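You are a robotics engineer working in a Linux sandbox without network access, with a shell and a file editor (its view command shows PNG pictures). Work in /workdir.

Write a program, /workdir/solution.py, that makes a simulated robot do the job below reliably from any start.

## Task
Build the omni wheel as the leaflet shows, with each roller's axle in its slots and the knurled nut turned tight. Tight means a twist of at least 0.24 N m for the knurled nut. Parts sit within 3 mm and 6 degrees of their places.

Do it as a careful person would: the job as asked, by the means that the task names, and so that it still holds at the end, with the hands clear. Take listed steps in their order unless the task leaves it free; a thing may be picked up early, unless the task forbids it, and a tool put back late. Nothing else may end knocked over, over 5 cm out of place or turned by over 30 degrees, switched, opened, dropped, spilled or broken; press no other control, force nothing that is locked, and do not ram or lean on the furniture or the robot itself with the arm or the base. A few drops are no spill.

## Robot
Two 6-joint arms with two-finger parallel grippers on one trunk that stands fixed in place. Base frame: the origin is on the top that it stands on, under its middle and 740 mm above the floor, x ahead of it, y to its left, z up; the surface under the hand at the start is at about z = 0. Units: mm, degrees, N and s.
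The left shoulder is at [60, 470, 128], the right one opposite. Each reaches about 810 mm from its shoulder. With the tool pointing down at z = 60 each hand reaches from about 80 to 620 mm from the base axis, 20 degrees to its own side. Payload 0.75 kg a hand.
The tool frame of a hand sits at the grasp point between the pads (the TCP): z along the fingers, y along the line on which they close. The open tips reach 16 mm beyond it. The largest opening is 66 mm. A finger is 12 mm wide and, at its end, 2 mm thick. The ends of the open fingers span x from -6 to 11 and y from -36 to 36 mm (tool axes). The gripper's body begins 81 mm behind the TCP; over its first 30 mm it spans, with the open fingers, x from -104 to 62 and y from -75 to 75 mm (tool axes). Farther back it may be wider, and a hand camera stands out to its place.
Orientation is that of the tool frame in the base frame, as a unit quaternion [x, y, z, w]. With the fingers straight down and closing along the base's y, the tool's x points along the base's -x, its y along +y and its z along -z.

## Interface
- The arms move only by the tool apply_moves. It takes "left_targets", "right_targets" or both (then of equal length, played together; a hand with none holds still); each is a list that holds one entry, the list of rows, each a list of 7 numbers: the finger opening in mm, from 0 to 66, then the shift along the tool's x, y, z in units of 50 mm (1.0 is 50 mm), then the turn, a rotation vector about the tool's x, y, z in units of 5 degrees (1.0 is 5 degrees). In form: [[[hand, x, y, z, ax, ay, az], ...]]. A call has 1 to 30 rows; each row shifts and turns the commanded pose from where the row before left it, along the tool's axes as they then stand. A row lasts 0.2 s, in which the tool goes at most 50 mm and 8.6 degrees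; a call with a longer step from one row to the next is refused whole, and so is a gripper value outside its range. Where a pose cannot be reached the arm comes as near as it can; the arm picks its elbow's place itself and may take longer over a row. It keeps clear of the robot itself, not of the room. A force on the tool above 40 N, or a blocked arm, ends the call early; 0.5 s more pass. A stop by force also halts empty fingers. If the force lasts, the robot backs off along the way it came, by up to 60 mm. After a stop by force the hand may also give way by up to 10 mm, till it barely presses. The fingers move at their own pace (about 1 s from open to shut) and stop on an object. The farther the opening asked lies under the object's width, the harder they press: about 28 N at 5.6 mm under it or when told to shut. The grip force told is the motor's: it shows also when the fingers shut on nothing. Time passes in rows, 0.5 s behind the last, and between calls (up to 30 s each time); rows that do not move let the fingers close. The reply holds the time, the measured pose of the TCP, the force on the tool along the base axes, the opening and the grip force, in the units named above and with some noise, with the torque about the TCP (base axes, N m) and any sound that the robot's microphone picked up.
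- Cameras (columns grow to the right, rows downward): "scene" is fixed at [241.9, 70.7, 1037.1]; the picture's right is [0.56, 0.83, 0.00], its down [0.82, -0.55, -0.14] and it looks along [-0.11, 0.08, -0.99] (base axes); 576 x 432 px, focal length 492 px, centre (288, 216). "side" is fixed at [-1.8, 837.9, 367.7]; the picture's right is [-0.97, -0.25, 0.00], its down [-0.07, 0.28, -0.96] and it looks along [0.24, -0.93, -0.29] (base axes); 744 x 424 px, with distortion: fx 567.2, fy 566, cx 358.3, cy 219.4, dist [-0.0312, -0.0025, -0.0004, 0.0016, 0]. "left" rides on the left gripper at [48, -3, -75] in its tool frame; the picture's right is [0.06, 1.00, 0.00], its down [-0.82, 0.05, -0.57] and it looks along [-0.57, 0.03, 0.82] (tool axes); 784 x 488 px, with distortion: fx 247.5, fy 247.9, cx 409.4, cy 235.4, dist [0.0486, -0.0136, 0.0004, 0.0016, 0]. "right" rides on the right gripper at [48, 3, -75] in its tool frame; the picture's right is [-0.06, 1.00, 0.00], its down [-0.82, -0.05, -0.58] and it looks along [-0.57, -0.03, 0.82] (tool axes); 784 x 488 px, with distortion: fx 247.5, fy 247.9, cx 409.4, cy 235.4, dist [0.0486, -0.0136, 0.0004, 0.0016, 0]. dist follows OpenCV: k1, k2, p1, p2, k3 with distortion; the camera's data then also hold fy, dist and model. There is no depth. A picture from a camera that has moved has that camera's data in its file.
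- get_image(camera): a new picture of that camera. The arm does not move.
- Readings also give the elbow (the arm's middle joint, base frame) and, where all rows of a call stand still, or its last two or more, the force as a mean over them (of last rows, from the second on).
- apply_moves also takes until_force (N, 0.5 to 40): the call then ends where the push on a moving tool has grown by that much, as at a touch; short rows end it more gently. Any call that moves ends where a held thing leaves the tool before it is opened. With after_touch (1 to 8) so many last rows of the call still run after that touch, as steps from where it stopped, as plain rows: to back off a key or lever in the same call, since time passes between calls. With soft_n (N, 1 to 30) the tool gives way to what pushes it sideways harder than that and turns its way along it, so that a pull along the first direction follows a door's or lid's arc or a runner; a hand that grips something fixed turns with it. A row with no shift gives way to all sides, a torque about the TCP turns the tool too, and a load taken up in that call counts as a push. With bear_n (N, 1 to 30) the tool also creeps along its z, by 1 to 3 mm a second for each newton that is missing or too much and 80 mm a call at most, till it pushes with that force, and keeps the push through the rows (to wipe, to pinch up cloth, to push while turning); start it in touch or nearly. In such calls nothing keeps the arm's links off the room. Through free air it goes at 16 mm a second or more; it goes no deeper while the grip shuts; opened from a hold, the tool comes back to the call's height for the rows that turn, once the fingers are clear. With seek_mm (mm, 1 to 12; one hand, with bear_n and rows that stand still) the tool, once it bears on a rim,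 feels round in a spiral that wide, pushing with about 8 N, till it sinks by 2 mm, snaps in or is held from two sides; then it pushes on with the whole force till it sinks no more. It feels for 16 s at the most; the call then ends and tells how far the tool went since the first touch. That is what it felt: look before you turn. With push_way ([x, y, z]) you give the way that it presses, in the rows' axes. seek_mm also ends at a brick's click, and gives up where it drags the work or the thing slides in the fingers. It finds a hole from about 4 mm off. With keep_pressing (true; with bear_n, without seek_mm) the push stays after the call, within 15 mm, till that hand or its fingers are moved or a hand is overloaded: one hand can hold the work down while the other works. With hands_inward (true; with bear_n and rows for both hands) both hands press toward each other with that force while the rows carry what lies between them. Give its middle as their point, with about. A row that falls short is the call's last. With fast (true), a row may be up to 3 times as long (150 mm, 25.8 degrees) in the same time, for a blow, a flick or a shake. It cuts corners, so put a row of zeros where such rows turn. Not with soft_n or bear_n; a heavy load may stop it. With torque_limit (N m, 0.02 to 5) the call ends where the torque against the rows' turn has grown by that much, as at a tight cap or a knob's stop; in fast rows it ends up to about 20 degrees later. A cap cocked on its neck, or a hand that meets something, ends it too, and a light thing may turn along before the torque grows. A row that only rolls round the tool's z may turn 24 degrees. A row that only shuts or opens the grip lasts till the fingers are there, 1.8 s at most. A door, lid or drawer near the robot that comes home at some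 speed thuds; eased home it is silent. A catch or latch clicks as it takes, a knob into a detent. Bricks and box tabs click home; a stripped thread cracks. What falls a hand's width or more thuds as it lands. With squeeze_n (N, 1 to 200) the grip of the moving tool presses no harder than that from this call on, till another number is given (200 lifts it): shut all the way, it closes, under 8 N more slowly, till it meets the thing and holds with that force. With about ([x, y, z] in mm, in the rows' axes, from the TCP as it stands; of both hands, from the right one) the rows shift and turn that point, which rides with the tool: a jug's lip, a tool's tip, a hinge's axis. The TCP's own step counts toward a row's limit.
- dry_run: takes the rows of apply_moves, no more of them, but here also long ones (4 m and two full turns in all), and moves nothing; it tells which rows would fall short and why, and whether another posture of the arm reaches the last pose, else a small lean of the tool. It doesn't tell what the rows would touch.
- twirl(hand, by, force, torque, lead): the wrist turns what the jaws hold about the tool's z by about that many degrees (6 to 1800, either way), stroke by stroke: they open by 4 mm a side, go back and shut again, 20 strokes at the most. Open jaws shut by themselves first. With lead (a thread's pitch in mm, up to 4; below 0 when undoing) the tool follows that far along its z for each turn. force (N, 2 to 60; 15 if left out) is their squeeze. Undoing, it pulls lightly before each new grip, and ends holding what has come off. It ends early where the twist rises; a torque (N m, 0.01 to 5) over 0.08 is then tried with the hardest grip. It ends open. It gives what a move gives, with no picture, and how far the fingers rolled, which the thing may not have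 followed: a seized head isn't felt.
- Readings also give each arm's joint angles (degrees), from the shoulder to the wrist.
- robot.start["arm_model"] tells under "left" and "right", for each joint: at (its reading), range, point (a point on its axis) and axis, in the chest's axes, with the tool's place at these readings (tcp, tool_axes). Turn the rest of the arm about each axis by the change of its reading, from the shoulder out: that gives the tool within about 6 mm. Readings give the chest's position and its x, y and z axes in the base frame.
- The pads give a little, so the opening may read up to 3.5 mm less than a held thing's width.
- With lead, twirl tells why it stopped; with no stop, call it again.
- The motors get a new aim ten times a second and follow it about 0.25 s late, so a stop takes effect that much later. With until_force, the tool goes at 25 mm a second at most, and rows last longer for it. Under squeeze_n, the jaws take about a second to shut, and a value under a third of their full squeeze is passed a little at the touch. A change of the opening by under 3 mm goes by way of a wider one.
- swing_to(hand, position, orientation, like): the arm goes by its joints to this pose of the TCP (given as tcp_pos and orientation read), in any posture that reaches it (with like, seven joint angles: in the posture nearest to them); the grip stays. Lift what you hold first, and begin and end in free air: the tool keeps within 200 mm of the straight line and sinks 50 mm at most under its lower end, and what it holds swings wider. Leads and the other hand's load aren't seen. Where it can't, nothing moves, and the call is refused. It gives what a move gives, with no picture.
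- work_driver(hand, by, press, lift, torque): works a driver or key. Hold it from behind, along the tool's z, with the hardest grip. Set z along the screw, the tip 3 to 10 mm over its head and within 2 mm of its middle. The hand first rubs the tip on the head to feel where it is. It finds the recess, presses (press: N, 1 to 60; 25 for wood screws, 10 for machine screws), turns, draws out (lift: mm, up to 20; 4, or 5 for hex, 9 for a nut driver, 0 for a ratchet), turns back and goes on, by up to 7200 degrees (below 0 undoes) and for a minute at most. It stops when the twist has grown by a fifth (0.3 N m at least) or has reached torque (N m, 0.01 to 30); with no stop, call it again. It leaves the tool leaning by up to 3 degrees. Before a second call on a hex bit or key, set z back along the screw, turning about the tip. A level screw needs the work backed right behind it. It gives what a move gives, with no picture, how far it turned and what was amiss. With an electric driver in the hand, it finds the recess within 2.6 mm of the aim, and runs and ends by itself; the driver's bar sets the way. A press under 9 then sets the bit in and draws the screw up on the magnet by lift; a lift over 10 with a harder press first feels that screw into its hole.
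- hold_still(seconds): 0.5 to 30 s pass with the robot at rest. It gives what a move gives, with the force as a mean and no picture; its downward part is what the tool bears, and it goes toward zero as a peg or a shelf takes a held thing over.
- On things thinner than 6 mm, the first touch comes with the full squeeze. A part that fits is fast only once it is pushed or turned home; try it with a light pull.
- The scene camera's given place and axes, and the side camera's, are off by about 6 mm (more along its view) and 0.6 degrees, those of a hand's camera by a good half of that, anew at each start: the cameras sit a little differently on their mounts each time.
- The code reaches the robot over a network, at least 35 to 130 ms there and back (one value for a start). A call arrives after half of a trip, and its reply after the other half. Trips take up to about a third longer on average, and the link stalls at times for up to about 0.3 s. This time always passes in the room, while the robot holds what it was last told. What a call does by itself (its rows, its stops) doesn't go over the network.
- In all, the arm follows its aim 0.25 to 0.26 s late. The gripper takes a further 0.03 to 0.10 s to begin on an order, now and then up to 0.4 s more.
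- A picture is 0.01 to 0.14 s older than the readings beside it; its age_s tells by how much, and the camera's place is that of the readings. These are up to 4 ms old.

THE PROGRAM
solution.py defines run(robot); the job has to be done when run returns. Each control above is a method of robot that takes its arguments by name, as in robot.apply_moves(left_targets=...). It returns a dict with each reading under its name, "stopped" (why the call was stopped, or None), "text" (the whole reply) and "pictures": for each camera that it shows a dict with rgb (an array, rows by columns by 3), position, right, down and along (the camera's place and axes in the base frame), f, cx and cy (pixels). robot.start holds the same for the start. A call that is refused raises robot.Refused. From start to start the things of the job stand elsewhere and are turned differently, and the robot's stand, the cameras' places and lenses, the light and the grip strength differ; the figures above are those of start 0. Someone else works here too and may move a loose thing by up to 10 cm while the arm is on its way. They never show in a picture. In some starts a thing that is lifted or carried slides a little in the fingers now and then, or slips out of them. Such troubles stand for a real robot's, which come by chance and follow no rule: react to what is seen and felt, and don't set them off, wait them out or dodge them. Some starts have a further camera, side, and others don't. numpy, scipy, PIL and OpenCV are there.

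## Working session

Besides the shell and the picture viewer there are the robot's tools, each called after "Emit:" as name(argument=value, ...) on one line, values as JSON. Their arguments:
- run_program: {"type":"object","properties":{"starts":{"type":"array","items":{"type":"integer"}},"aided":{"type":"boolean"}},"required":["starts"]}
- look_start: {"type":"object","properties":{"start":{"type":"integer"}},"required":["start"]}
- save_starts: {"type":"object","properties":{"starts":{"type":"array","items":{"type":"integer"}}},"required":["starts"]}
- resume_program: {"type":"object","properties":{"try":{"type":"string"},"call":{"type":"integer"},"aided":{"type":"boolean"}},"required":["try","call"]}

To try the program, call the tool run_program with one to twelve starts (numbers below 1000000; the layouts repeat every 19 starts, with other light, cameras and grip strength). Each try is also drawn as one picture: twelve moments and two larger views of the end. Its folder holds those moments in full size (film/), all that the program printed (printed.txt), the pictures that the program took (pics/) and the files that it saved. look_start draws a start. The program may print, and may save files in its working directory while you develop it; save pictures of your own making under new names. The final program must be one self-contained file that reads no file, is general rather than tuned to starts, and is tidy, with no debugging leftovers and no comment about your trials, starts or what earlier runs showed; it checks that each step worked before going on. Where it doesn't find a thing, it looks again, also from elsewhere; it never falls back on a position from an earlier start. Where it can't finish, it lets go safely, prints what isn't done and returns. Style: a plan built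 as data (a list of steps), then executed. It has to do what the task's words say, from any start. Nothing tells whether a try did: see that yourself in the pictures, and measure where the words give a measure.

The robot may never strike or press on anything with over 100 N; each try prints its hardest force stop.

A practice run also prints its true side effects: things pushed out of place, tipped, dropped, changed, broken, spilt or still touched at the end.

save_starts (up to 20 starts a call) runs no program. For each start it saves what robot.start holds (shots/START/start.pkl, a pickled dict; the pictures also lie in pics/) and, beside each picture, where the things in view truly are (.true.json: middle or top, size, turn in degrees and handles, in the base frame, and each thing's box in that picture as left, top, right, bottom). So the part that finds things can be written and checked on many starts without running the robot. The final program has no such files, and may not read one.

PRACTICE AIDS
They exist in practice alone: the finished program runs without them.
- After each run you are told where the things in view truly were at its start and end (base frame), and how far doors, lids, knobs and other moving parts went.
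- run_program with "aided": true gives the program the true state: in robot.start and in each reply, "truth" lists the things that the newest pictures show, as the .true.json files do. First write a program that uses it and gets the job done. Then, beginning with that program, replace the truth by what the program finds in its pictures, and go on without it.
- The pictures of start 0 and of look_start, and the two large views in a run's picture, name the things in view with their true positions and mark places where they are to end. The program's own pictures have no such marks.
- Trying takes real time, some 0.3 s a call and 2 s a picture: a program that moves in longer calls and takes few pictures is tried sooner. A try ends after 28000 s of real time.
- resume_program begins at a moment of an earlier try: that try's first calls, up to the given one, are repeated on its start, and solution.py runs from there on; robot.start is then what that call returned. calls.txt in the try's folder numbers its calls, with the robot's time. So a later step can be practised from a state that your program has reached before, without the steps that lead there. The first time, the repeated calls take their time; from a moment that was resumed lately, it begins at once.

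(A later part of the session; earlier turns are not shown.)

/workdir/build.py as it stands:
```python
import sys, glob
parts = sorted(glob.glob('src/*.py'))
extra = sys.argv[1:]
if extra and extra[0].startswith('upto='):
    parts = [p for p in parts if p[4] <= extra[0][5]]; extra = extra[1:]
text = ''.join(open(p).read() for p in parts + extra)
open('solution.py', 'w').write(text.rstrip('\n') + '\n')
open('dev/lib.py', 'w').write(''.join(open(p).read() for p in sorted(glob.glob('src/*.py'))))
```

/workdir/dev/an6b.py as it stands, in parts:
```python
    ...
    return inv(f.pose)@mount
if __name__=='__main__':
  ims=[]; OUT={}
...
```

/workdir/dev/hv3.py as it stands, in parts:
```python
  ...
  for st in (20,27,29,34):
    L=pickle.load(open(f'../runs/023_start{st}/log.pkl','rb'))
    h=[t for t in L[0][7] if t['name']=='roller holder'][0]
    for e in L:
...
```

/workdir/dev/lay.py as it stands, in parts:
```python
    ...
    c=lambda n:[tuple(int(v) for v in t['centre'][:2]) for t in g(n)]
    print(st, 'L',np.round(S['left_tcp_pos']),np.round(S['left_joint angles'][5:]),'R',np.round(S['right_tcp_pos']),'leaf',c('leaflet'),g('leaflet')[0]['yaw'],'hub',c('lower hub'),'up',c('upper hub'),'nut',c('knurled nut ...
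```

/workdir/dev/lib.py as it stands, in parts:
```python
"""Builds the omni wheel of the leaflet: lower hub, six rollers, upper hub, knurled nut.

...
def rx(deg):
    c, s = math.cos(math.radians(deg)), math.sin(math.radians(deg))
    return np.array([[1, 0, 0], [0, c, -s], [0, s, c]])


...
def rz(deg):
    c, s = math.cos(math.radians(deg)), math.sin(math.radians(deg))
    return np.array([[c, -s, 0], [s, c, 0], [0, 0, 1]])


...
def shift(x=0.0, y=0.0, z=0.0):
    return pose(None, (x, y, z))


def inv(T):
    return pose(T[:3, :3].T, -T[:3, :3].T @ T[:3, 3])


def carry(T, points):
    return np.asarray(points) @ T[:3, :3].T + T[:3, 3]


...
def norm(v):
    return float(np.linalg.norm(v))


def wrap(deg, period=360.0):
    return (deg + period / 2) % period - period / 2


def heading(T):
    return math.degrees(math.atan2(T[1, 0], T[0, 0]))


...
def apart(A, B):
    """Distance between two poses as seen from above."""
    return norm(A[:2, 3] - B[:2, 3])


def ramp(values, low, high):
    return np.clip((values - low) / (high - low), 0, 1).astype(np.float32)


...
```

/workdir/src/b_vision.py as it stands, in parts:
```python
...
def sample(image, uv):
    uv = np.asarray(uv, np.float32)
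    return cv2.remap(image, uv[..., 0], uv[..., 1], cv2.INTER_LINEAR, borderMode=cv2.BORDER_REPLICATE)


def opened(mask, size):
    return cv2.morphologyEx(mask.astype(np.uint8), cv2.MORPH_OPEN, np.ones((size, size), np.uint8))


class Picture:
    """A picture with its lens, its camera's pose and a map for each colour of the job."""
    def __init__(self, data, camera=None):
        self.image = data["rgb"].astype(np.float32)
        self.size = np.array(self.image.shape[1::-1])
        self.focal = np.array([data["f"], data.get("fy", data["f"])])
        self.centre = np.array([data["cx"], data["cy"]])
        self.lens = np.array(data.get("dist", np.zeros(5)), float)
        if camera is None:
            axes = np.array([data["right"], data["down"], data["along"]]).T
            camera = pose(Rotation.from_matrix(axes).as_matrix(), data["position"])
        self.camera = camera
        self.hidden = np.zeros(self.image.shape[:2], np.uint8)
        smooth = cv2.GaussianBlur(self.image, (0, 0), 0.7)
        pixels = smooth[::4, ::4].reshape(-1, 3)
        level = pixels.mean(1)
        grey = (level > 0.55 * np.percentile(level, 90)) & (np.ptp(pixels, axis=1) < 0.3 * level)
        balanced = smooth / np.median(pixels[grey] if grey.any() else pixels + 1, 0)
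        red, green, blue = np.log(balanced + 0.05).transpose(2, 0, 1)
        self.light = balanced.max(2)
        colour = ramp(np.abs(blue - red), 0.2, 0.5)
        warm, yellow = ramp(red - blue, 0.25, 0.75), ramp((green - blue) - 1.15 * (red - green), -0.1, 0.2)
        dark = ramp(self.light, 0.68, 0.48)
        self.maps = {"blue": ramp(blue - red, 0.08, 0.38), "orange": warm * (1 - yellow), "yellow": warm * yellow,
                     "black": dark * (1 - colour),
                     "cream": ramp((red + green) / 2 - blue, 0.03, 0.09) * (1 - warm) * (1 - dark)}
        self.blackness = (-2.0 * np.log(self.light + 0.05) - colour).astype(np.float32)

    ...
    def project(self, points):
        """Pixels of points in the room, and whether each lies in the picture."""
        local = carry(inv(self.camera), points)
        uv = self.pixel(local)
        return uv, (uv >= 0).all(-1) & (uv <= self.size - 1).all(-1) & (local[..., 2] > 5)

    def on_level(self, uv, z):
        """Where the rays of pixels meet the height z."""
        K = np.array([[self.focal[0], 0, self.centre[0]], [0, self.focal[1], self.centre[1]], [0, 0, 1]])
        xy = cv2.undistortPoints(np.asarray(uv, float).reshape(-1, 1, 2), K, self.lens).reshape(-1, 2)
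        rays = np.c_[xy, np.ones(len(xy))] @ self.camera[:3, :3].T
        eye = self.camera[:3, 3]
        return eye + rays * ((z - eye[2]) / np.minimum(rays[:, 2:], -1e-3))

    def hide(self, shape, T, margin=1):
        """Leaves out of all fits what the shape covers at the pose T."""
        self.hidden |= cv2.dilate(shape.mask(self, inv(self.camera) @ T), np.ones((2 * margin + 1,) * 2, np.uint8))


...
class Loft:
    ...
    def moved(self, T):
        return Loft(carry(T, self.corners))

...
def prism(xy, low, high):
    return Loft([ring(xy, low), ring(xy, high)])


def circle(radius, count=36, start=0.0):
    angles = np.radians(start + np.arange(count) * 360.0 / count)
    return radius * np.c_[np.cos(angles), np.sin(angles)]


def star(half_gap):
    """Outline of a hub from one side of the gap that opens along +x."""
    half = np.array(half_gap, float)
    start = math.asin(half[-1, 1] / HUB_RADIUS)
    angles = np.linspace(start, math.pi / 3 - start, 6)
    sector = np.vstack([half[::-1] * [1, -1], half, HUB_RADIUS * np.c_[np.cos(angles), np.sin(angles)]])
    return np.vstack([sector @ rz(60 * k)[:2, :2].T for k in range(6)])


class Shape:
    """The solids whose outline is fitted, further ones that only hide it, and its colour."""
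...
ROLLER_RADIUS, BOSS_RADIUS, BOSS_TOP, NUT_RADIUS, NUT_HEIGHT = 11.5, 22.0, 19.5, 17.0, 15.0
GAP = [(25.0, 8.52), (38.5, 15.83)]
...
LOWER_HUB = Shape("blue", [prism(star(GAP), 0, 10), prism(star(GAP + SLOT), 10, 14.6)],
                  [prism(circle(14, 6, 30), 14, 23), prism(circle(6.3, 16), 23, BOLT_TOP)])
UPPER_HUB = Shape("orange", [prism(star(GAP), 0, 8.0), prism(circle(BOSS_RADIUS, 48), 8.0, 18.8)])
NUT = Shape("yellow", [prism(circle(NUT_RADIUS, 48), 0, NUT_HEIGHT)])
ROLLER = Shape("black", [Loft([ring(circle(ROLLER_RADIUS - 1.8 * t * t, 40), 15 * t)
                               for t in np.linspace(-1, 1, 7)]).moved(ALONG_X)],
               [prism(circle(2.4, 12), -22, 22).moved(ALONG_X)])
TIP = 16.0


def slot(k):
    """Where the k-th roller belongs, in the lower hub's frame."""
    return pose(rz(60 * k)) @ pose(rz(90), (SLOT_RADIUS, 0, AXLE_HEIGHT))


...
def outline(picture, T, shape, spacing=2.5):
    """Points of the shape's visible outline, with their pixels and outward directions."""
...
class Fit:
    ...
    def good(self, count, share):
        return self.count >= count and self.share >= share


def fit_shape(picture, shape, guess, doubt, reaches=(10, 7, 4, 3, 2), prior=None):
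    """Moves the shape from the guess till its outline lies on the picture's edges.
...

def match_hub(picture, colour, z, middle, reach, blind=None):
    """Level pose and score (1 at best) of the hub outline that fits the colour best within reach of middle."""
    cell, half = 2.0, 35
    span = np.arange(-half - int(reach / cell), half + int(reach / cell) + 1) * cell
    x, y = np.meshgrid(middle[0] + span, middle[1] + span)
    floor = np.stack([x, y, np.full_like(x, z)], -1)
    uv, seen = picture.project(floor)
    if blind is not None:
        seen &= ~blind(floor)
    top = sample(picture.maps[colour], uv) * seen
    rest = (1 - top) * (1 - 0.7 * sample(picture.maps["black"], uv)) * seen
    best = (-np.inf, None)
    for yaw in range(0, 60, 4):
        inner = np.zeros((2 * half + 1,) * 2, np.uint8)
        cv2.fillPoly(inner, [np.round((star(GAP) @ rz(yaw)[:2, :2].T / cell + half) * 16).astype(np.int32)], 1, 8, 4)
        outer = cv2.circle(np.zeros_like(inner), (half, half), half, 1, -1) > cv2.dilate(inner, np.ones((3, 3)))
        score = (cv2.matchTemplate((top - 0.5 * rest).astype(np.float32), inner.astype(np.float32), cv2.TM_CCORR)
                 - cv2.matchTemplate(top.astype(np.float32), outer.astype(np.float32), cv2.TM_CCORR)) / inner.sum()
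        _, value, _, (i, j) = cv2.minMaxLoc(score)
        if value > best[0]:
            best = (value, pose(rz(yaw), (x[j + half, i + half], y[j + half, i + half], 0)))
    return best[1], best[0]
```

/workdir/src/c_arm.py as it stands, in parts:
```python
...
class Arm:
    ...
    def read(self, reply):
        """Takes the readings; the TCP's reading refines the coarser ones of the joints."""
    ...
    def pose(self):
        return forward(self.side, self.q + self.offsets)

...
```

```bash
cd /workdir && git init -q 2>/dev/null; mv src/c_arm.py src/e_arm.py && python3 - <<'EOF'
s=open('src/b_vision.py').read()
i=s.index('def match_hub(')
s=s[:i]
s=s.replace('''    def on_level(self, uv, z):
        """Where the rays of pixels meet the height z."""
        K = np.array([[self.focal[0], 0, self.centre[0]], [0, self.focal[1], self.centre[1]], [0, 0, 1]])
        xy = cv2.undistortPoints(np.asarray(uv, float).reshape(-1, 1, 2), K, self.lens).reshape(-1, 2)
        rays = np.c_[xy, np.ones(len(xy))] @ self.camera[:3, :3].T
        eye = self.camera[:3, 3]
        return eye + rays * ((z - eye[2]) / np.minimum(rays[:, 2:], -1e-3))
''','''    def at(self, points, *names):
        """Whether a grid of points in the room is in free view, and these maps' values there."""
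        uv, seen = self.project(points)
        seen &= sample(self.hidden, uv) == 0
        return [seen] + [sample(self.maps[name], uv) * seen for name in names]
''')
s=s.replace('''        self.light = balanced.max(2)
''','''        light = balanced.max(2).astype(np.float32)
''').replace('ramp(self.light,','ramp(light,').replace('np.log(self.light + 0.05)','np.log(light + 0.05)')
s=s.replace('''"black": dark * (1 - colour),
''','''"black": dark * (1 - colour), "light": light,
''')
s=s.replace('''def opened(mask, size):
    return cv2.morphologyEx(mask.astype(np.uint8), cv2.MORPH_OPEN, np.ones((size, size), np.uint8))
''','''def disc(size):
    return cv2.getStructuringElement(cv2.MORPH_ELLIPSE, (size, size))
''')
s=s.replace('''def star(half_gap):''','''def oblong(x, y):
    return np.array([[-x, -y], [x, -y], [x, y], [-x, y]], float)


def star(half_gap):''')
s=s.replace('''TIP = 16.0
''','''HOLDER = Shape("cream", [prism(oblong(64, 66), 0, 5)], [prism(oblong(52, 54), 5, 21)])
SHEET = pose(np.array([[0.0, 0, -1], [-1, 0, 0], [0, 1, 0]]) @ rx(-28))
LEAFLET = Shape("cream", [prism(oblong(214, 153) + [0, 149], -2, 0).moved(SHEET)])
TIP = 16.0
''')
open('src/b_vision.py','w').write(s)
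EOF
cat > src/c_search.py <<'EOF'
# ---------------------------------------------------------------------------- finding things

CELL = 2.0
TABLE_MIDDLE, TABLE_REACH = (220.0, 0.0), 440.0
# The leaflet's figures: place on the sheet, half width, half height, colour.
FIGURES = [(-138, 192, 52, 46, "blue"), (138, 200, 42, 40, "orange"), (-138, 35, 55, 27, "orange"),
           (0, 66, 60, 50, "orange"), (138, 60, 52, 52, "orange")]


def floor_grid(middle, reach, z, cell=CELL):
    span = np.arange(-int(reach / cell), int(reach / cell) + 1) * cell
    x, y = np.meshgrid(middle[0] + span, middle[1] + span)
    return np.stack([x, y, np.full_like(x, z)], -1)


def filled(corners, half, cell=CELL):
    """A polygon as a square mask with its origin in the middle."""
    mask = np.zeros((2 * half + 1,) * 2, np.uint8)
    return cv2.fillPoly(mask, [np.round((corners / cell + half) * 16).astype(np.int32)], 1, cv2.LINE_8, 4)


def match_outline(picture, colour, corners, z, yaws, middle, reach):
    """Level pose and score (1 at best) of the outline that fits the colour best within reach of middle."""
    half = int(np.linalg.norm(corners, axis=1).max() / CELL) + 5
    floor = floor_grid(middle, reach + half * CELL, z)
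    seen, top, black = picture.at(floor, colour, "black")
    rest = (1 - top) * (1 - 0.7 * black) * seen
    best = (None, -np.inf)
    for yaw in yaws:
        turned = (corners @ rz(yaw)[:2, :2].T).astype(np.float32)
        inner = filled(turned, half)
        outer = cv2.dilate(filled(cv2.convexHull(turned), half), disc(9)) > cv2.dilate(inner, disc(3))
        score = (cv2.matchTemplate(top - 0.5 * rest, inner.astype(np.float32), cv2.TM_CCORR)
                 - cv2.matchTemplate(top, outer.astype(np.float32), cv2.TM_CCORR)) / inner.sum()
        _, value, _, (i, j) = cv2.minMaxLoc(score)
        if value > best[1]:
            best = (pose(rz(yaw), floor[j + half, i + half] * [1, 1, 0]), value)
    return best


def is_close_up(picture):
    return picture.camera[2, 3] < 500


def find_hub(picture, shape, middle, reach, z=0.0, tip=3.0):
    """Fit of a hub whose underside lies about z above the table; tip: how far it may seem tilted."""
    top = z + shape.solids[0].corners[-1, 0, 2]
    guess, score = match_outline(picture, shape.colour, star(GAP), top, range(0, 60, 4), middle, reach)
    if score < 0.2:
        return None
    guess = shift(z=z) @ guess
    if is_close_up(picture):
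        fit = fit_shape(picture, shape, guess, (15, 15, 15, tip, tip, 6), (14, 10, 7, 4, 3, 2))
    else:
        fit = fit_shape(picture, shape, guess, (5, 5, 0.01, 0.01, 0.01, 4), (3, 2, 2))
    return fit if fit.good(25, 0.45) else None


def find_holder(picture, middle, reach):
    """Pose of the roller holder, with its x along the rails."""
    guess, score = match_outline(picture, "cream", oblong(65, 65), 5, range(0, 90, 5), middle, reach)
    if score < 0.35:
        return None
    seen, light = picture.at(carry(guess, floor_grid((0, 0), 48, 12, 1.0)), "light")
    steps = [np.abs(np.diff(cv2.medianBlur(light, 3), axis=axis))[np.diff(seen, axis=axis) == 0].sum() for axis in (0, 1)]
    return guess @ pose(rz(0 if steps[0] > steps[1] else 90))


def lumps(mask, floor, least):
    """Middles of the mask's lumps that are at least so wide, widest first."""
    depth = cv2.GaussianBlur(cv2.distanceTransform(mask.astype(np.uint8), cv2.DIST_L2, 5), (0, 0), 1.5) * CELL
    places = []
    while depth.max() > least / 2 and len(places) < 24:
        j, i = np.unravel_index(depth.argmax(), depth.shape)
        places.append(floor[j, i])
        cv2.circle(depth, (int(i), int(j)), int(20 / CELL), 0, -1)
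    return places


def wide_patches(mask, width):
    """The parts of a mask that span more than this width."""
    _, labels, stats, _ = cv2.connectedComponentsWithStats(mask.astype(np.uint8))
    return (stats[:, 2:4].max(1) * CELL > width)[labels] & mask


def find_rollers(picture, middle, reach):
    """Fits of the rollers within reach of middle, best first."""
    floor = floor_grid(middle, reach + 30, 13.0)
    seen, light, black = picture.at(floor, "light", "black")
    light[~seen] = np.median(light[seen]) if seen.any() else 1.0
    dark = (light < 0.6 * cv2.morphologyEx(light, cv2.MORPH_CLOSE, disc(27))) & (black > 0.3)
    doubt, reaches = ((8, 8, 3, 0.01, 3, 25), (8, 6, 4, 3, 2)) if is_close_up(picture) else \
        ((5, 5, 0.01, 0.01, 0.01, 25), (3, 2, 2))
    fits = [max((fit_shape(picture, ROLLER, pose(rz(yaw), place), doubt, reaches) for yaw in range(0, 180, 45)),
                key=lambda fit: fit.count) for place in lumps(dark, floor, 12) if norm(place[:2] - middle[:2]) < reach]
    kept = []
    for fit in sorted(fits, key=lambda fit: -fit.share):
        if fit.good(6, 0.5) and all(apart(fit.pose, other.pose) > 15 for other in kept):
            kept.append(fit)
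    return kept


def find_nut(picture, middle, reach, z=0.0):
    """Fit of the nut, whose underside lies about z above the table."""
    floor = floor_grid(middle, reach + 60, z + NUT_HEIGHT / 2)
    yellow = picture.at(floor, "yellow")[1] > 0.4
    yellow = cv2.morphologyEx((yellow & ~wide_patches(yellow, 75)).astype(np.uint8), cv2.MORPH_CLOSE, disc(9))
    doubt, reaches = ((10, 10, 8, 1, 1, 0.01), (10, 7, 4, 3, 2)) if is_close_up(picture) else \
        ((5, 5, 0.01, 0.01, 0.01, 0.01), (3, 2, 2))
    fits = [fit_shape(picture, NUT, shift(x, y, z), doubt, reaches) for x, y, _ in lumps(yellow, floor, 16)]
    return max((fit for fit in fits if fit.good(8, 0.45)), key=lambda fit: fit.share, default=None)


def find_bin(picture):
    """Points along the edge of the table's area that the yellow bin may stand on."""
    reach = TABLE_REACH + 200
    floor = floor_grid(TABLE_MIDDLE, reach, 0.0)
    foot = picture.at(floor, "yellow")[1] > 0.4
    foot = cv2.morphologyEx(wide_patches(foot, 75).astype(np.uint8), cv2.MORPH_CLOSE, disc(25))
    seen, yellow, black = picture.at(floor_grid(TABLE_MIDDLE, reach, 60.0), "yellow", "black")
    area = cv2.morphologyEx(foot & (~seen | (yellow + black > 0.4)), cv2.MORPH_OPEN, disc(7))
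    edges = cv2.findContours(area, cv2.RETR_EXTERNAL, cv2.CHAIN_APPROX_NONE)[0]
    return [floor[j, i, :2] for edge in edges for i, j in edge[::9, 0]]


def find_leaflet(picture):
    """Pose of the middle of the leaflet's foot, from the colours of its figures."""
    marks = []
    for u, v, wide, high, colour in FIGURES:
        marks += [(u + x * wide, v + y * high, colour) for radius in (0.35, 0.85) for x, y in circle(radius, 9)]
        marks += [(u + x * (wide + 10), v + y * (high + 10), "paper") for x, y in circle(1, 12)]
    points = carry(SHEET, [(u, v, 0) for u, v, _ in marks])
    inked = {name: cv2.GaussianBlur(picture.maps[name], (0, 0), 2.0) for name in ("blue", "orange")}
    inked["paper"] = -(inked["blue"] + inked["orange"])
    names = np.array([name for _, _, name in marks])

    def best_around(x, y, yaw, spans, steps):
        best = (-np.inf,)
        places = floor_grid((x, y), spans[0], 0.0, steps[0]).reshape(-1, 1, 3)
        for turn in yaw + np.arange(-spans[1], spans[1] + 0.1, steps[1]):
            uv, seen = picture.project(places + points @ rz(turn).T)
            score = sum((sample(ink, uv[:, names == name]) * seen[:, names == name]).sum(1) for name, ink in inked.items())
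            best = max(best, (score.max(), *places[score.argmax(), 0, :2], turn))
        return best

    score, x, y, yaw = best_around(*best_around(450, 0, 0, (250, 24), (10, 6))[1:], (12, 6), (2, 1.5))
    return pose(rz(yaw), (x, y, 0)) if score > 22 else None


EOF
python3 build.py && cd dev && cat > tdet.py <<'EOF'
from u import *
def report(tag,data,th):
    t0=time.time()
    p=Picture(data)
    g=lambda n:[t for t in th if t['name']==n]
    lf=find_leaflet(p)
    t=g('leaflet')[0]; a=t['yaw']+90; foot=np.array(t['centre'][:2])-96*rz(a)[:2,0]
    if lf is not None: p.hide(LEAFLET,lf,2)
    h=find_hub(p,LOWER_HUB,TABLE_MIDDLE,TABLE_REACH); u=find_hub(p,UPPER_HUB,TABLE_MIDDLE,TABLE_REACH)
    off=h.pose[:2,3]-g('lower hub')[0]['centre'][:2] if h and g('lower hub') else np.zeros(2)
    e=lambda f,n:(np.round(f.pose[:2,3]-off-g(n)[0]['centre'][:2]).astype(int).tolist() if g(n) else 'noT',round(f.share,2)) if f else None
    n=find_nut(p,TABLE_MIDDLE,TABLE_REACH)
    ho=find_holder(p,TABLE_MIDDLE,TABLE_REACH)
    rs=find_rollers(p,TABLE_MIDDLE,TABLE_REACH)
    b=find_bin(p)
    out=[]
    for f in rs:
        d=[norm(f.pose[:2,3]-off-t['centre'][:2]) for t in g('roller')]; k=int(np.argmin(d))
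        out.append('%d/%d/%.2f'%(d[k],wrap(heading(f.pose)-g('roller')[k]['yaw'],180),f.share) if d[k]<20 else 'FALSE(%d,%d)%.2f'%(*f.pose[:2,3],f.share))
    print(tag,'off',np.round(off),'leaf',None if lf is None else (np.round(lf[:2,3]-off-foot),round(heading(lf)-a)),'low',h and round(h.share,2),'up',e(u,'upper hub'),'nut',e(n,'knurled nut'),
      'holder',None if ho is None else (np.round(ho[:2,3]-off-g('roller holder')[0]['centre'][:2]),round(wrap(heading(ho)-g('roller holder')[0]['yaw']-90,180))),'bin',len(b) and (np.round(np.min(b,0)-off),[(t['centre'][0]-118,t['centre'][1]-75) for t in g('parts bin')]),'%.1fs'%(time.time()-t0))
    print('     ',len(g('roller')),' '.join(out))
if __name__=='__main__':
  for st in (19,20,21,22,24,25,27,29,31,34):
    L=pickle.load(open(f'../runs/023_start{st}/log.pkl','rb'))
    report(st,L[0][2],L[0][7])
EOF
python3 tdet.py
```

```text
Traceback (most recent call last):
  File "/workdir/dev/tdet.py", line 26, in <module>
    report(st,L[0][2],L[0][7])
    ~~~~~~^^^^^^^^^^^^^^^^^^^^
  File "/workdir/dev/tdet.py", line 7, in report
    t=g('leaflet')[0]; a=t['yaw']+90; foot=np.array(t['centre'][:2])-96*rz(a)[:2,0]
      ~~~~~~~~~~~~^^^
IndexError: list index out of range
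```

```bash
cd /workdir/dev && sed -i "s/    report(st,L\[0\]\[2\],L\[0\]\[7\])/    report(st,L[0][2],L[0][7]+[t for t in truth(st%19) if t['name'] not in [k['name'] for k in L[0][7]]])/" tdet.py && python3 tdet.py
```

```text
19 off [10. 12.] leaf (array([ 5., -3.]), 0) low 0.88 up ([-1, 1], 0.95) nut ([-1, 3], 0.89) holder (array([-1., -2.]), 0) bin (array([380., 428.]), [(372.0, 425.0)]) 2.2s
      6 1/-1/1.00 2/-2/1.00 2/0/1.00 1/0/1.00 0/0/1.00 1/1/1.00 FALSE(-177,41)0.64 FALSE(-177,80)0.62 FALSE(-177,60)0.57 FALSE(-177,22)0.50
20 off [ 2. -4.] leaf (array([9., 2.]), 1) low 0.86 up ([3, -3], 0.91) nut ([5, -1], 1.0) holder (array([-5.,  2.]), 0) bin (array([424., 436.]), [(422.0, 425.0)]) 2.1s
      6 2/0/1.00 3/1/1.00 7/2/1.00 6/1/1.00 4/0/1.00 5/2/0.95 FALSE(-25,-11)0.59 FALSE(-137,-246)0.54
21 off [-2.  2.] leaf (array([10.,  2.]), 0) low 0.9 up ([-2, 1], 0.97) nut ([-2, 1], 1.0) holder (array([-1., -2.]), 0) bin (array([484., 432.]), [(472.0, 425.0)]) 2.2s
      6 1/0/1.00 0/0/1.00 0/0/1.00 0/-1/1.00 0/-2/1.00 1/2/1.00
22 off [3. 4.] leaf (array([ 9., -1.]), 1) low 0.9 up ([0, 0], 0.93) nut ([-1, 2], 1.0) holder (array([-2., -0.]), 0) bin (array([331., 432.]), [(322.0, 425.0)]) 1.8s
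      6 
24 off [8. 4.] leaf (array([11.,  1.]), 1) low 0.91 up ([0, -2], 0.96) nut ([1, -1], 1.0) holder (array([-3., -2.]), 0) bin (array([482., 334.]), [(472.0, 325.0)]) 2.2s
      6 1/-1/1.00 0/2/1.00 2/2/1.00 1/-3/1.00 2/1/1.00 2/7/0.94 FALSE(-42,61)0.69 FALSE(-12,6)0.62
25 off [ 4. -5.] leaf (array([7., 5.]), 2) low 0.92 up ([2, 3], 0.95) nut ([4, 3], 0.96) holder (array([-5., -3.]), 0) bin (array([422., 477.]), [(422.0, 475.0)]) 2.0s
      6 3/0/1.00 6/-1/1.00 5/0/1.00 3/0/1.00 1/0/1.00 2/0/0.94 FALSE(-82,143)0.50
27 off [-3. -4.] leaf (array([7., 0.]), 1) low 0.89 up ([1, 0], 0.9) nut ([1, -2], 0.93) holder (array([-2.,  1.]), 1) bin (array([ 231., -260.]), [(372.0, 375.0)]) 1.9s
      6 2/0/1.00 1/0/1.00 1/1/1.00 2/0/1.00 4/0/1.00 1/0/0.95
29 off [-13.   3.] leaf (array([1., 0.]), 0) low 0.94 up ([-3, 1], 0.87) nut ([-1, 4], 0.86) holder (array([ 2., -5.]), 0) bin (array([437., 369.]), [(422.0, 375.0)]) 1.8s
      6 7/-5/1.00 5/-4/1.00 5/-2/1.00 1/-7/1.00 3/2/1.00 5/-8/0.92 FALSE(-42,-17)0.58
31 off [13.  1.] leaf (array([ 6., -3.]), 0) low 0.94 up ([-2, 1], 0.95) nut ([-4, 5], 1.0) holder (array([ 0., -1.]), 0) bin (array([437., 477.]), [(422.0, 475.0)]) 2.0s
      6 4/0/1.00 3/0/1.00 0/0/1.00 4/-2/1.00 1/0/1.00 2/1/1.00
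34 off [-5.  4.] leaf (array([ 8., -0.]), 1) low 0.95 up ([-1, -1], 0.92) nut ([0, -2], 1.0) holder (array([-0., -0.]), 0) bin (array([483., 432.]), [(472.0, 425.0)]) 1.9s
      6 1/0/1.00 0/-1/1.00 0/0/1.00 0/1/1.00 0/-1/1.00 FALSE(85,-374)0.78 2/3/0.76 FALSE(-42,-11)0.69
```

```bash
cd /workdir/dev && cat > tdet2.py <<'EOF'
from u import *
def chans(data):
    image=data['rgb'].astype(np.float32)
    smooth = cv2.GaussianBlur(image, (0, 0), 0.7)
    pixels = smooth[::4, ::4].reshape(-1, 3)
    level = pixels.mean(1)
    grey = (level > 0.55 * np.percentile(level, 90)) & (np.ptp(pixels, axis=1) < 0.3 * level)
    w=np.median(pixels[grey] if grey.any() else pixels + 1, 0)
    balanced = smooth / w
    return np.log(balanced + 0.05).transpose(2, 0, 1), w
items=[]
for st in (19,20,21,22,24,25,27,29,31,34):
    L=pickle.load(open(f'../runs/023_start{st}/log.pkl','rb')); items.append((st,L[0][2],L[0][7]))
for st in range(19):
    S=pickle.load(open(f'../shots/{st}/start.pkl','rb'))
    for c in ('scene','right'):
        items.append(((st,c),S['pictures'][c],json.load(open(f'../shots/{st}/pics/000_{c}.true.json'))['things']))
for tag,data,th in items:
    (r,g,b),w=chans(data); out=[]
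    for n in ('upper hub','knurled nut','parts bin'):
        t=[t for t in th if t['name']==n]
        if not t: continue
        x0,y0,x1,y1=t[0]['box']; sl=np.s_[max(y0,0):y1,max(x0,0):x1]
        m=(r-b)[sl]>0.6
        if m.sum()<30: continue
        out.append('%s %s %s'%(n[:5],np.percentile(((g-b)-1.15*(r-g))[sl][m],[5,50,95]),np.percentile(((g-b)/(r-b))[sl][m],[5,50,95])))
    if out: print(tag,w.astype(int),' '.join(out))
L=pickle.load(open(f'../runs/023_start22/log.pkl','rb')); p=Picture(L[0][2])
cv2.imwrite('../v/a.png',np.hstack([p.maps['black']*255,p.maps['light']*150]))
EOF
python3 tdet2.py
```

```text
Traceback (most recent call last):
  File "/workdir/dev/tdet2.py", line 23, in <module>
    x0,y0,x1,y1=t[0]['box']; sl=np.s_[max(y0,0):y1,max(x0,0):x1]
                ~~~~^^^^^^^
KeyError: 'box'
```

View /workdir/v/a.png

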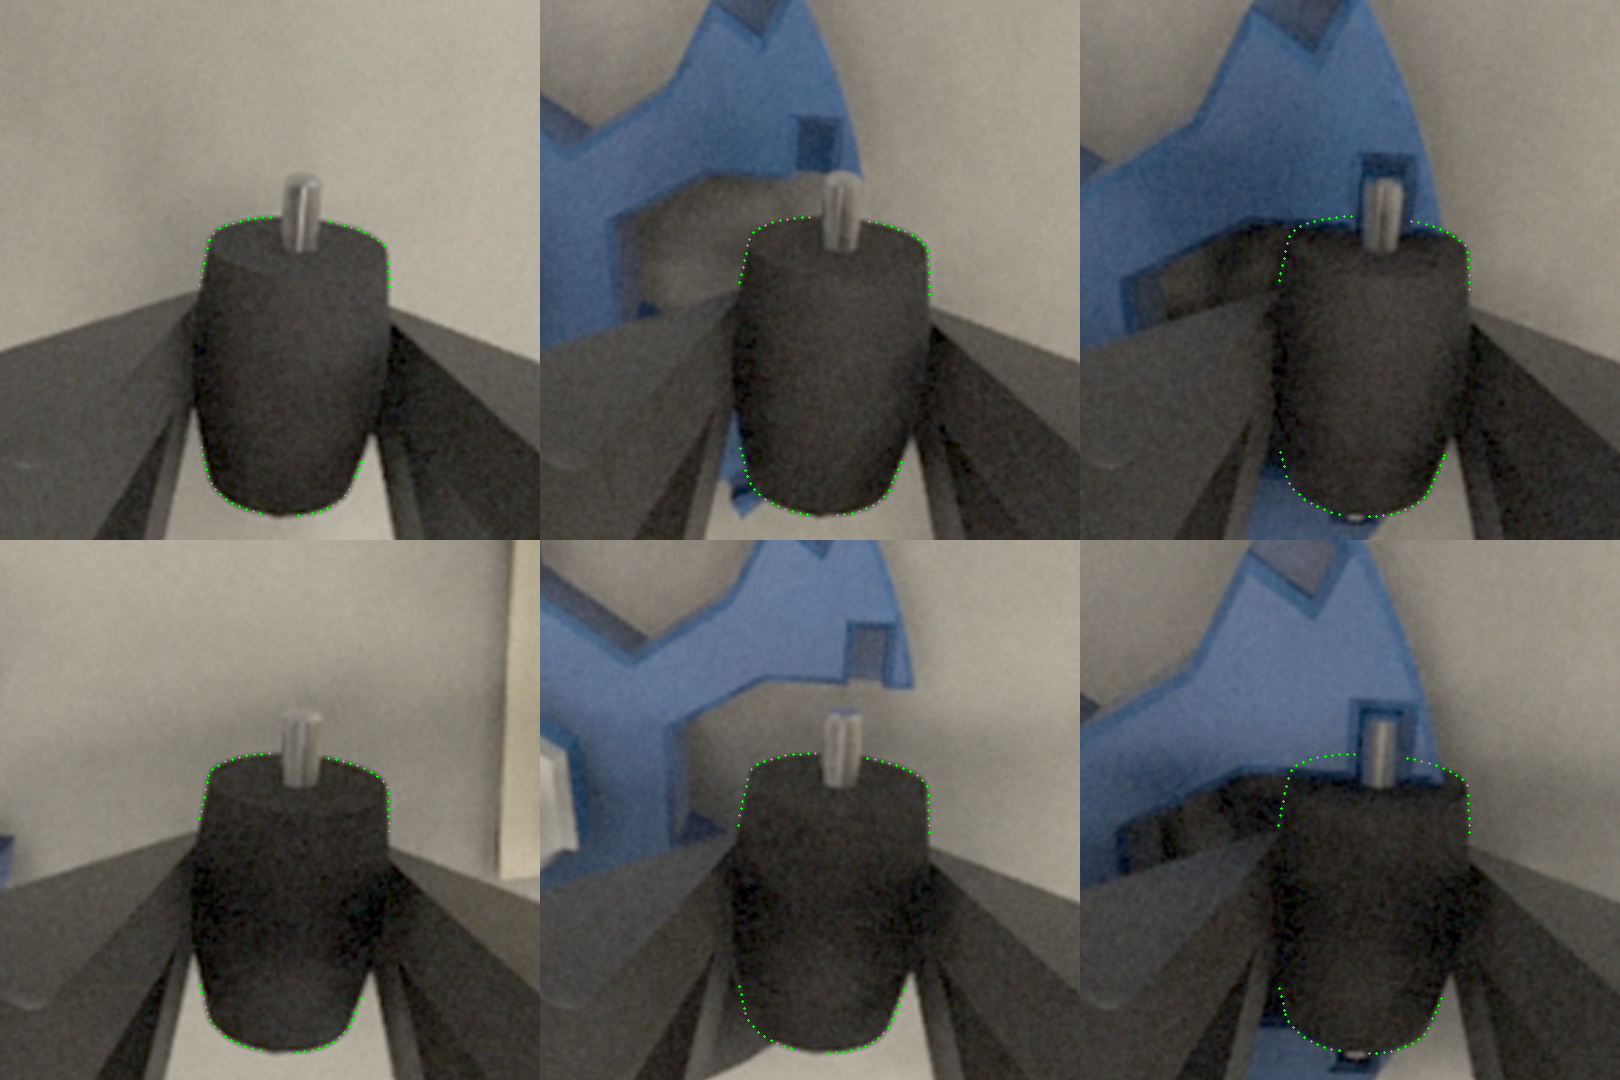

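```bash
cd /workdir/dev && python3 - <<'EOF'
s=open('tdet2.py').read()
s=s.replace("        x0,y0,x1,y1=t[0]['box'];","""        if 'box' not in t[0]:
            uv=Picture(data).project(np.array(t[0]['centre'])+np.array([[a,b_,0] for a in(-1,1) for b_ in(-1,1)])*(max(t[0]['size'][:2])/2+12))[0]; t[0]['box']=[*uv.min(0).astype(int),*uv.max(0).astype(int)]
        x0,y0,x1,y1=t[0]['box'];""")
s=s.replace("out.append('%s %s %s'%(n[:5],np.percentile(((g-b)-1.15*(r-g))[sl][m],[5,50,95]),np.percentile(((g-b)/(r-b))[sl][m],[5,50,95])))","out.append('%s %s'%(n[:5],np.percentile(((g-b)/(r-b))[sl][m],[5,50,95])))")
open('tdet2.py','w').write(s)
EOF
python3 tdet2.py
```

```text
19 [122 114 104] upper [0.41 0.52 0.56] knurl [0.73 0.79 0.81] parts [0.79 0.83 0.84]
20 [135 130 118] upper [0.39 0.53 0.58] knurl [0.72 0.8  0.82] parts [0.78 0.82 0.84]
21 [143 133 120] upper [0.37 0.45 0.48] knurl [0.72 0.78 0.81] parts [0.8  0.82 0.84]
22 [114 114 106] upper [0.39 0.5  0.56] knurl [0.73 0.78 0.8 ] parts [0.77 0.82 0.85]
24 [142 135 117] upper [0.37 0.47 0.52] knurl [0.72 0.78 0.8 ] parts [0.8  0.83 0.84]
25 [133 125 112] upper [0.4  0.5  0.54] knurl [0.73 0.79 0.81] parts [0.79 0.83 0.85]
27 [126 116  99] upper [0.41 0.54 0.59] knurl [0.72 0.8  0.82] parts [0.79 0.82 0.85]
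29 [141 138 128] upper [0.35 0.44 0.5 ] knurl [0.73 0.76 0.79] parts [0.79 0.83 0.84]
31 [144 135 113] upper [0.39 0.48 0.53] knurl [0.73 0.78 0.8 ] parts [0.78 0.83 0.85]
34 [132 126 116] upper [0.37 0.44 0.48] knurl [0.72 0.78 0.8 ] parts [0.8  0.82 0.85]
(0, 'scene') [135 124 113] upper [0.39 0.48 0.52] knurl [0.71 0.78 0.81] parts [0.8  0.83 0.85]
(0, 'right') [133 127 120] upper [0.41 0.53 0.56]
(1, 'scene') [151 144 127] upper [0.41 0.56 0.61] knurl [0.73 0.8  0.83]
(1, 'right') [160 154 137] upper [0.74 0.82 0.83] knurl [0.76 0.82 0.83]
(2, 'scene') [154 142 126] upper [0.38 0.47 0.52] knurl [0.71 0.76 0.79]
(2, 'right') [143 135 124] upper [0.38 0.51 0.81] knurl [0.72 0.8  0.81]
(3, 'scene') [131 123 110] upper [0.39 0.5  0.56] knurl [0.73 0.78 0.8 ] parts [0.78 0.83 0.85]
(3, 'right') [157 153 140] upper [0.41 0.55 0.57] knurl [0.41 0.55 0.57] parts [0.82 0.84 0.85]
(4, 'scene') [143 133 115] upper [0.37 0.45 0.51] knurl [0.72 0.78 0.8 ] parts [0.78 0.83 0.85]
(4, 'right') [125 120 107] upper [0.4  0.53 0.56] knurl [0.73 0.81 0.83]
(5, 'scene') [115 109  99] upper [0.36 0.46 0.54] knurl [0.72 0.78 0.79] parts [0.8  0.83 0.85]
(5, 'right') [124 119 109] upper [0.4  0.53 0.55] knurl [0.72 0.8  0.82]
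(6, 'scene') [164 156 146] upper [0.41 0.51 0.56] knurl [0.73 0.78 0.8 ]
(6, 'right') [138 131 126] upper [0.41 0.52 0.56] knurl [0.74 0.81 0.83]
(7, 'scene') [147 133 114] upper [0.38 0.48 0.53] knurl [0.72 0.79 0.81] parts [0.7  0.8  0.83]
(7, 'right') [130 121 105] upper [0.43 0.54 0.59] knurl [0.76 0.82 0.84]
(8, 'scene') [141 136 124] upper [0.39 0.5  0.54] knurl [0.72 0.79 0.81] parts [0.79 0.81 0.84]
(8, 'right') [112 106  94] upper [0.42 0.54 0.58] parts [0.81 0.84 0.86]
(9, 'scene') [130 125 127] upper [0.37 0.48 0.53] parts [0.76 0.82 0.84]
(9, 'right') [134 131 119] upper [0.42 0.56 0.58] knurl [0.72 0.76 0.8 ] parts [0.8  0.82 0.84]
(10, 'scene') [143 130 116] upper [0.41 0.49 0.54] knurl [0.71 0.79 0.8 ] parts [0.72 0.83 0.85]
(11, 'scene') [152 144 136] upper [0.4  0.48 0.52] knurl [0.73 0.78 0.81] parts [0.77 0.8  0.83]
(11, 'right') [157 152 145] upper [0.42 0.5  0.54] parts [0.78 0.81 0.83]
(12, 'scene') [139 134 127] upper [0.4  0.51 0.56] knurl [0.73 0.79 0.8 ] parts [0.8  0.83 0.84]
(12, 'right') [129 110  98] upper [0.39 0.52 0.56]
(13, 'scene') [130 129 118] upper [0.34 0.41 0.51] knurl [0.72 0.78 0.79]
(13, 'right') [125 123 113] upper [0.39 0.48 0.53] knurl [0.73 0.8  0.83]
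(14, 'scene') [148 143 128] upper [0.39 0.47 0.53] knurl [0.73 0.78 0.8 ] parts [0.8  0.83 0.85]
(14, 'right') [120 113  98] upper [0.44 0.57 0.61] knurl [0.44 0.57 0.61]
(15, 'scene') [158 154 150] upper [0.37 0.45 0.5 ] knurl [0.72 0.77 0.79]
(15, 'right') [151 147 142] upper [0.36 0.48 0.81] knurl [0.73 0.81 0.83]
(16, 'scene') [136 124 117] upper [0.38 0.48 0.52] knurl [0.71 0.79 0.81] parts [0.78 0.83 0.85]
(16, 'right') [125 124 118] upper [0.41 0.52 0.56] parts [0.81 0.83 0.84]
(17, 'scene') [142 129 114] upper [0.39 0.5  0.55] knurl [0.72 0.79 0.81] parts [0.8  0.83 0.85]
(17, 'right') [134 125 111] upper [0.42 0.56 0.59] knurl [0.71 0.8  0.84] parts [0.79 0.82 0.84]
(18, 'scene') [141 137 125] upper [0.38 0.48 0.54] knurl [0.73 0.78 0.8 ]
(18, 'right') [144 137 124] upper [0.41 0.54 0.58] knurl [0.74 0.81 0.82]/workdir/dev/tdet2.py:28: RuntimeWarning: divide by zero encountered in divide
  out.append('%s %s'%(n[:5],np.percentile(((g-b)/(r-b))[sl][m],[5,50,95])))
[ WARN:0@3.050] global loadsave.cpp:1063 imwrite_ Unsupported depth image for selected encoder is fallbacked to CV_8U.
```

```bash
cd /workdir && python3 - <<'EOF'
s=open('src/b_vision.py').read()
s=s.replace('''        warm, yellow = ramp(red - blue, 0.25, 0.75), ramp((green - blue) - 1.15 * (red - green), -0.1, 0.2)
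''','''        warm, yellow = ramp(red - blue, 0.25, 0.75), ramp((green - blue) / np.maximum(red - blue, 0.1), 0.62, 0.7)
''')
open('src/b_vision.py','w').write(s)
EOF
python3 build.py; cd dev; cat > tdet3.py <<'EOF'
from u import *
L=pickle.load(open(f'../runs/023_start22/log.pkl','rb')); p=Picture(L[0][2]); print(p.focal,p.camera[:3,3])
floor = floor_grid(TABLE_MIDDLE, 470, 13.0)
seen, light, black = p.at(floor, "light", "black")
light[~seen] = np.median(light[seen])
dark = (light < 0.6 * cv2.morphologyEx(light, cv2.MORPH_CLOSE, disc(27))) & (black > 0.3)
pl=lumps(dark,floor,12); print(len(pl))
for place in pl: 
    f=max((fit_shape(p, ROLLER, pose(rz(yaw), place), (5, 5, 0.01, 0.01, 0.01, 25), (3, 2, 2)) for yaw in range(0, 180, 45)),key=lambda fit: fit.count)
    print(place,f.count,f.share, len(outline(p,inv(p.camera)@pose(None,place),ROLLER)[0]))
cv2.imwrite('../v/a.png',np.hstack([(light*150).clip(0,255),black*255,dark*255]).astype(np.uint8))
EOF
python3 tdet3.py
```

```text
[450.9 450.9] [-137.1  261.9 1088.4]
24
[-250. -256.   13.] 0 0.0 16
[-250. -234.   13.] 0 0.0 15
[-250. -212.   13.] 0 0.0 16
[-250. -190.   13.] 0 0.0 16
[-250. -168.   13.] 0 0.0 16
[-250. -146.   13.] 0 0.0 16
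[-250. -124.   13.] 0 0.0 16
[-250. -102.   13.] 0 0.0 16
[-250.  -80.   13.] 0 0.0 16
[-250.  -58.   13.] 0 0.0 16
[-250.  -36.   13.] 0 0.0 16
[-250.  -14.   13.] 0 0.0 16
[-250.    8.   13.] 0 0.0 16
[-250.   30.   13.] 0 0.0 16
[-250.   52.   13.] 0 0.0 16
[-250.   74.   13.] 0 0.0 16
[-250.   96.   13.] 0 0.0 16
[-250.  118.   13.] 0 0.0 16
[-250.  140.   13.] 0 0.0 16
[-250.  162.   13.] 0 0.0 15
[-250.  184.   13.] 0 0.0 16
[-250.  206.   13.] 0 0.0 16
[-250.  228.   13.] 0 0.0 16
[-250.  250.   13.] 0 0.0 15
```

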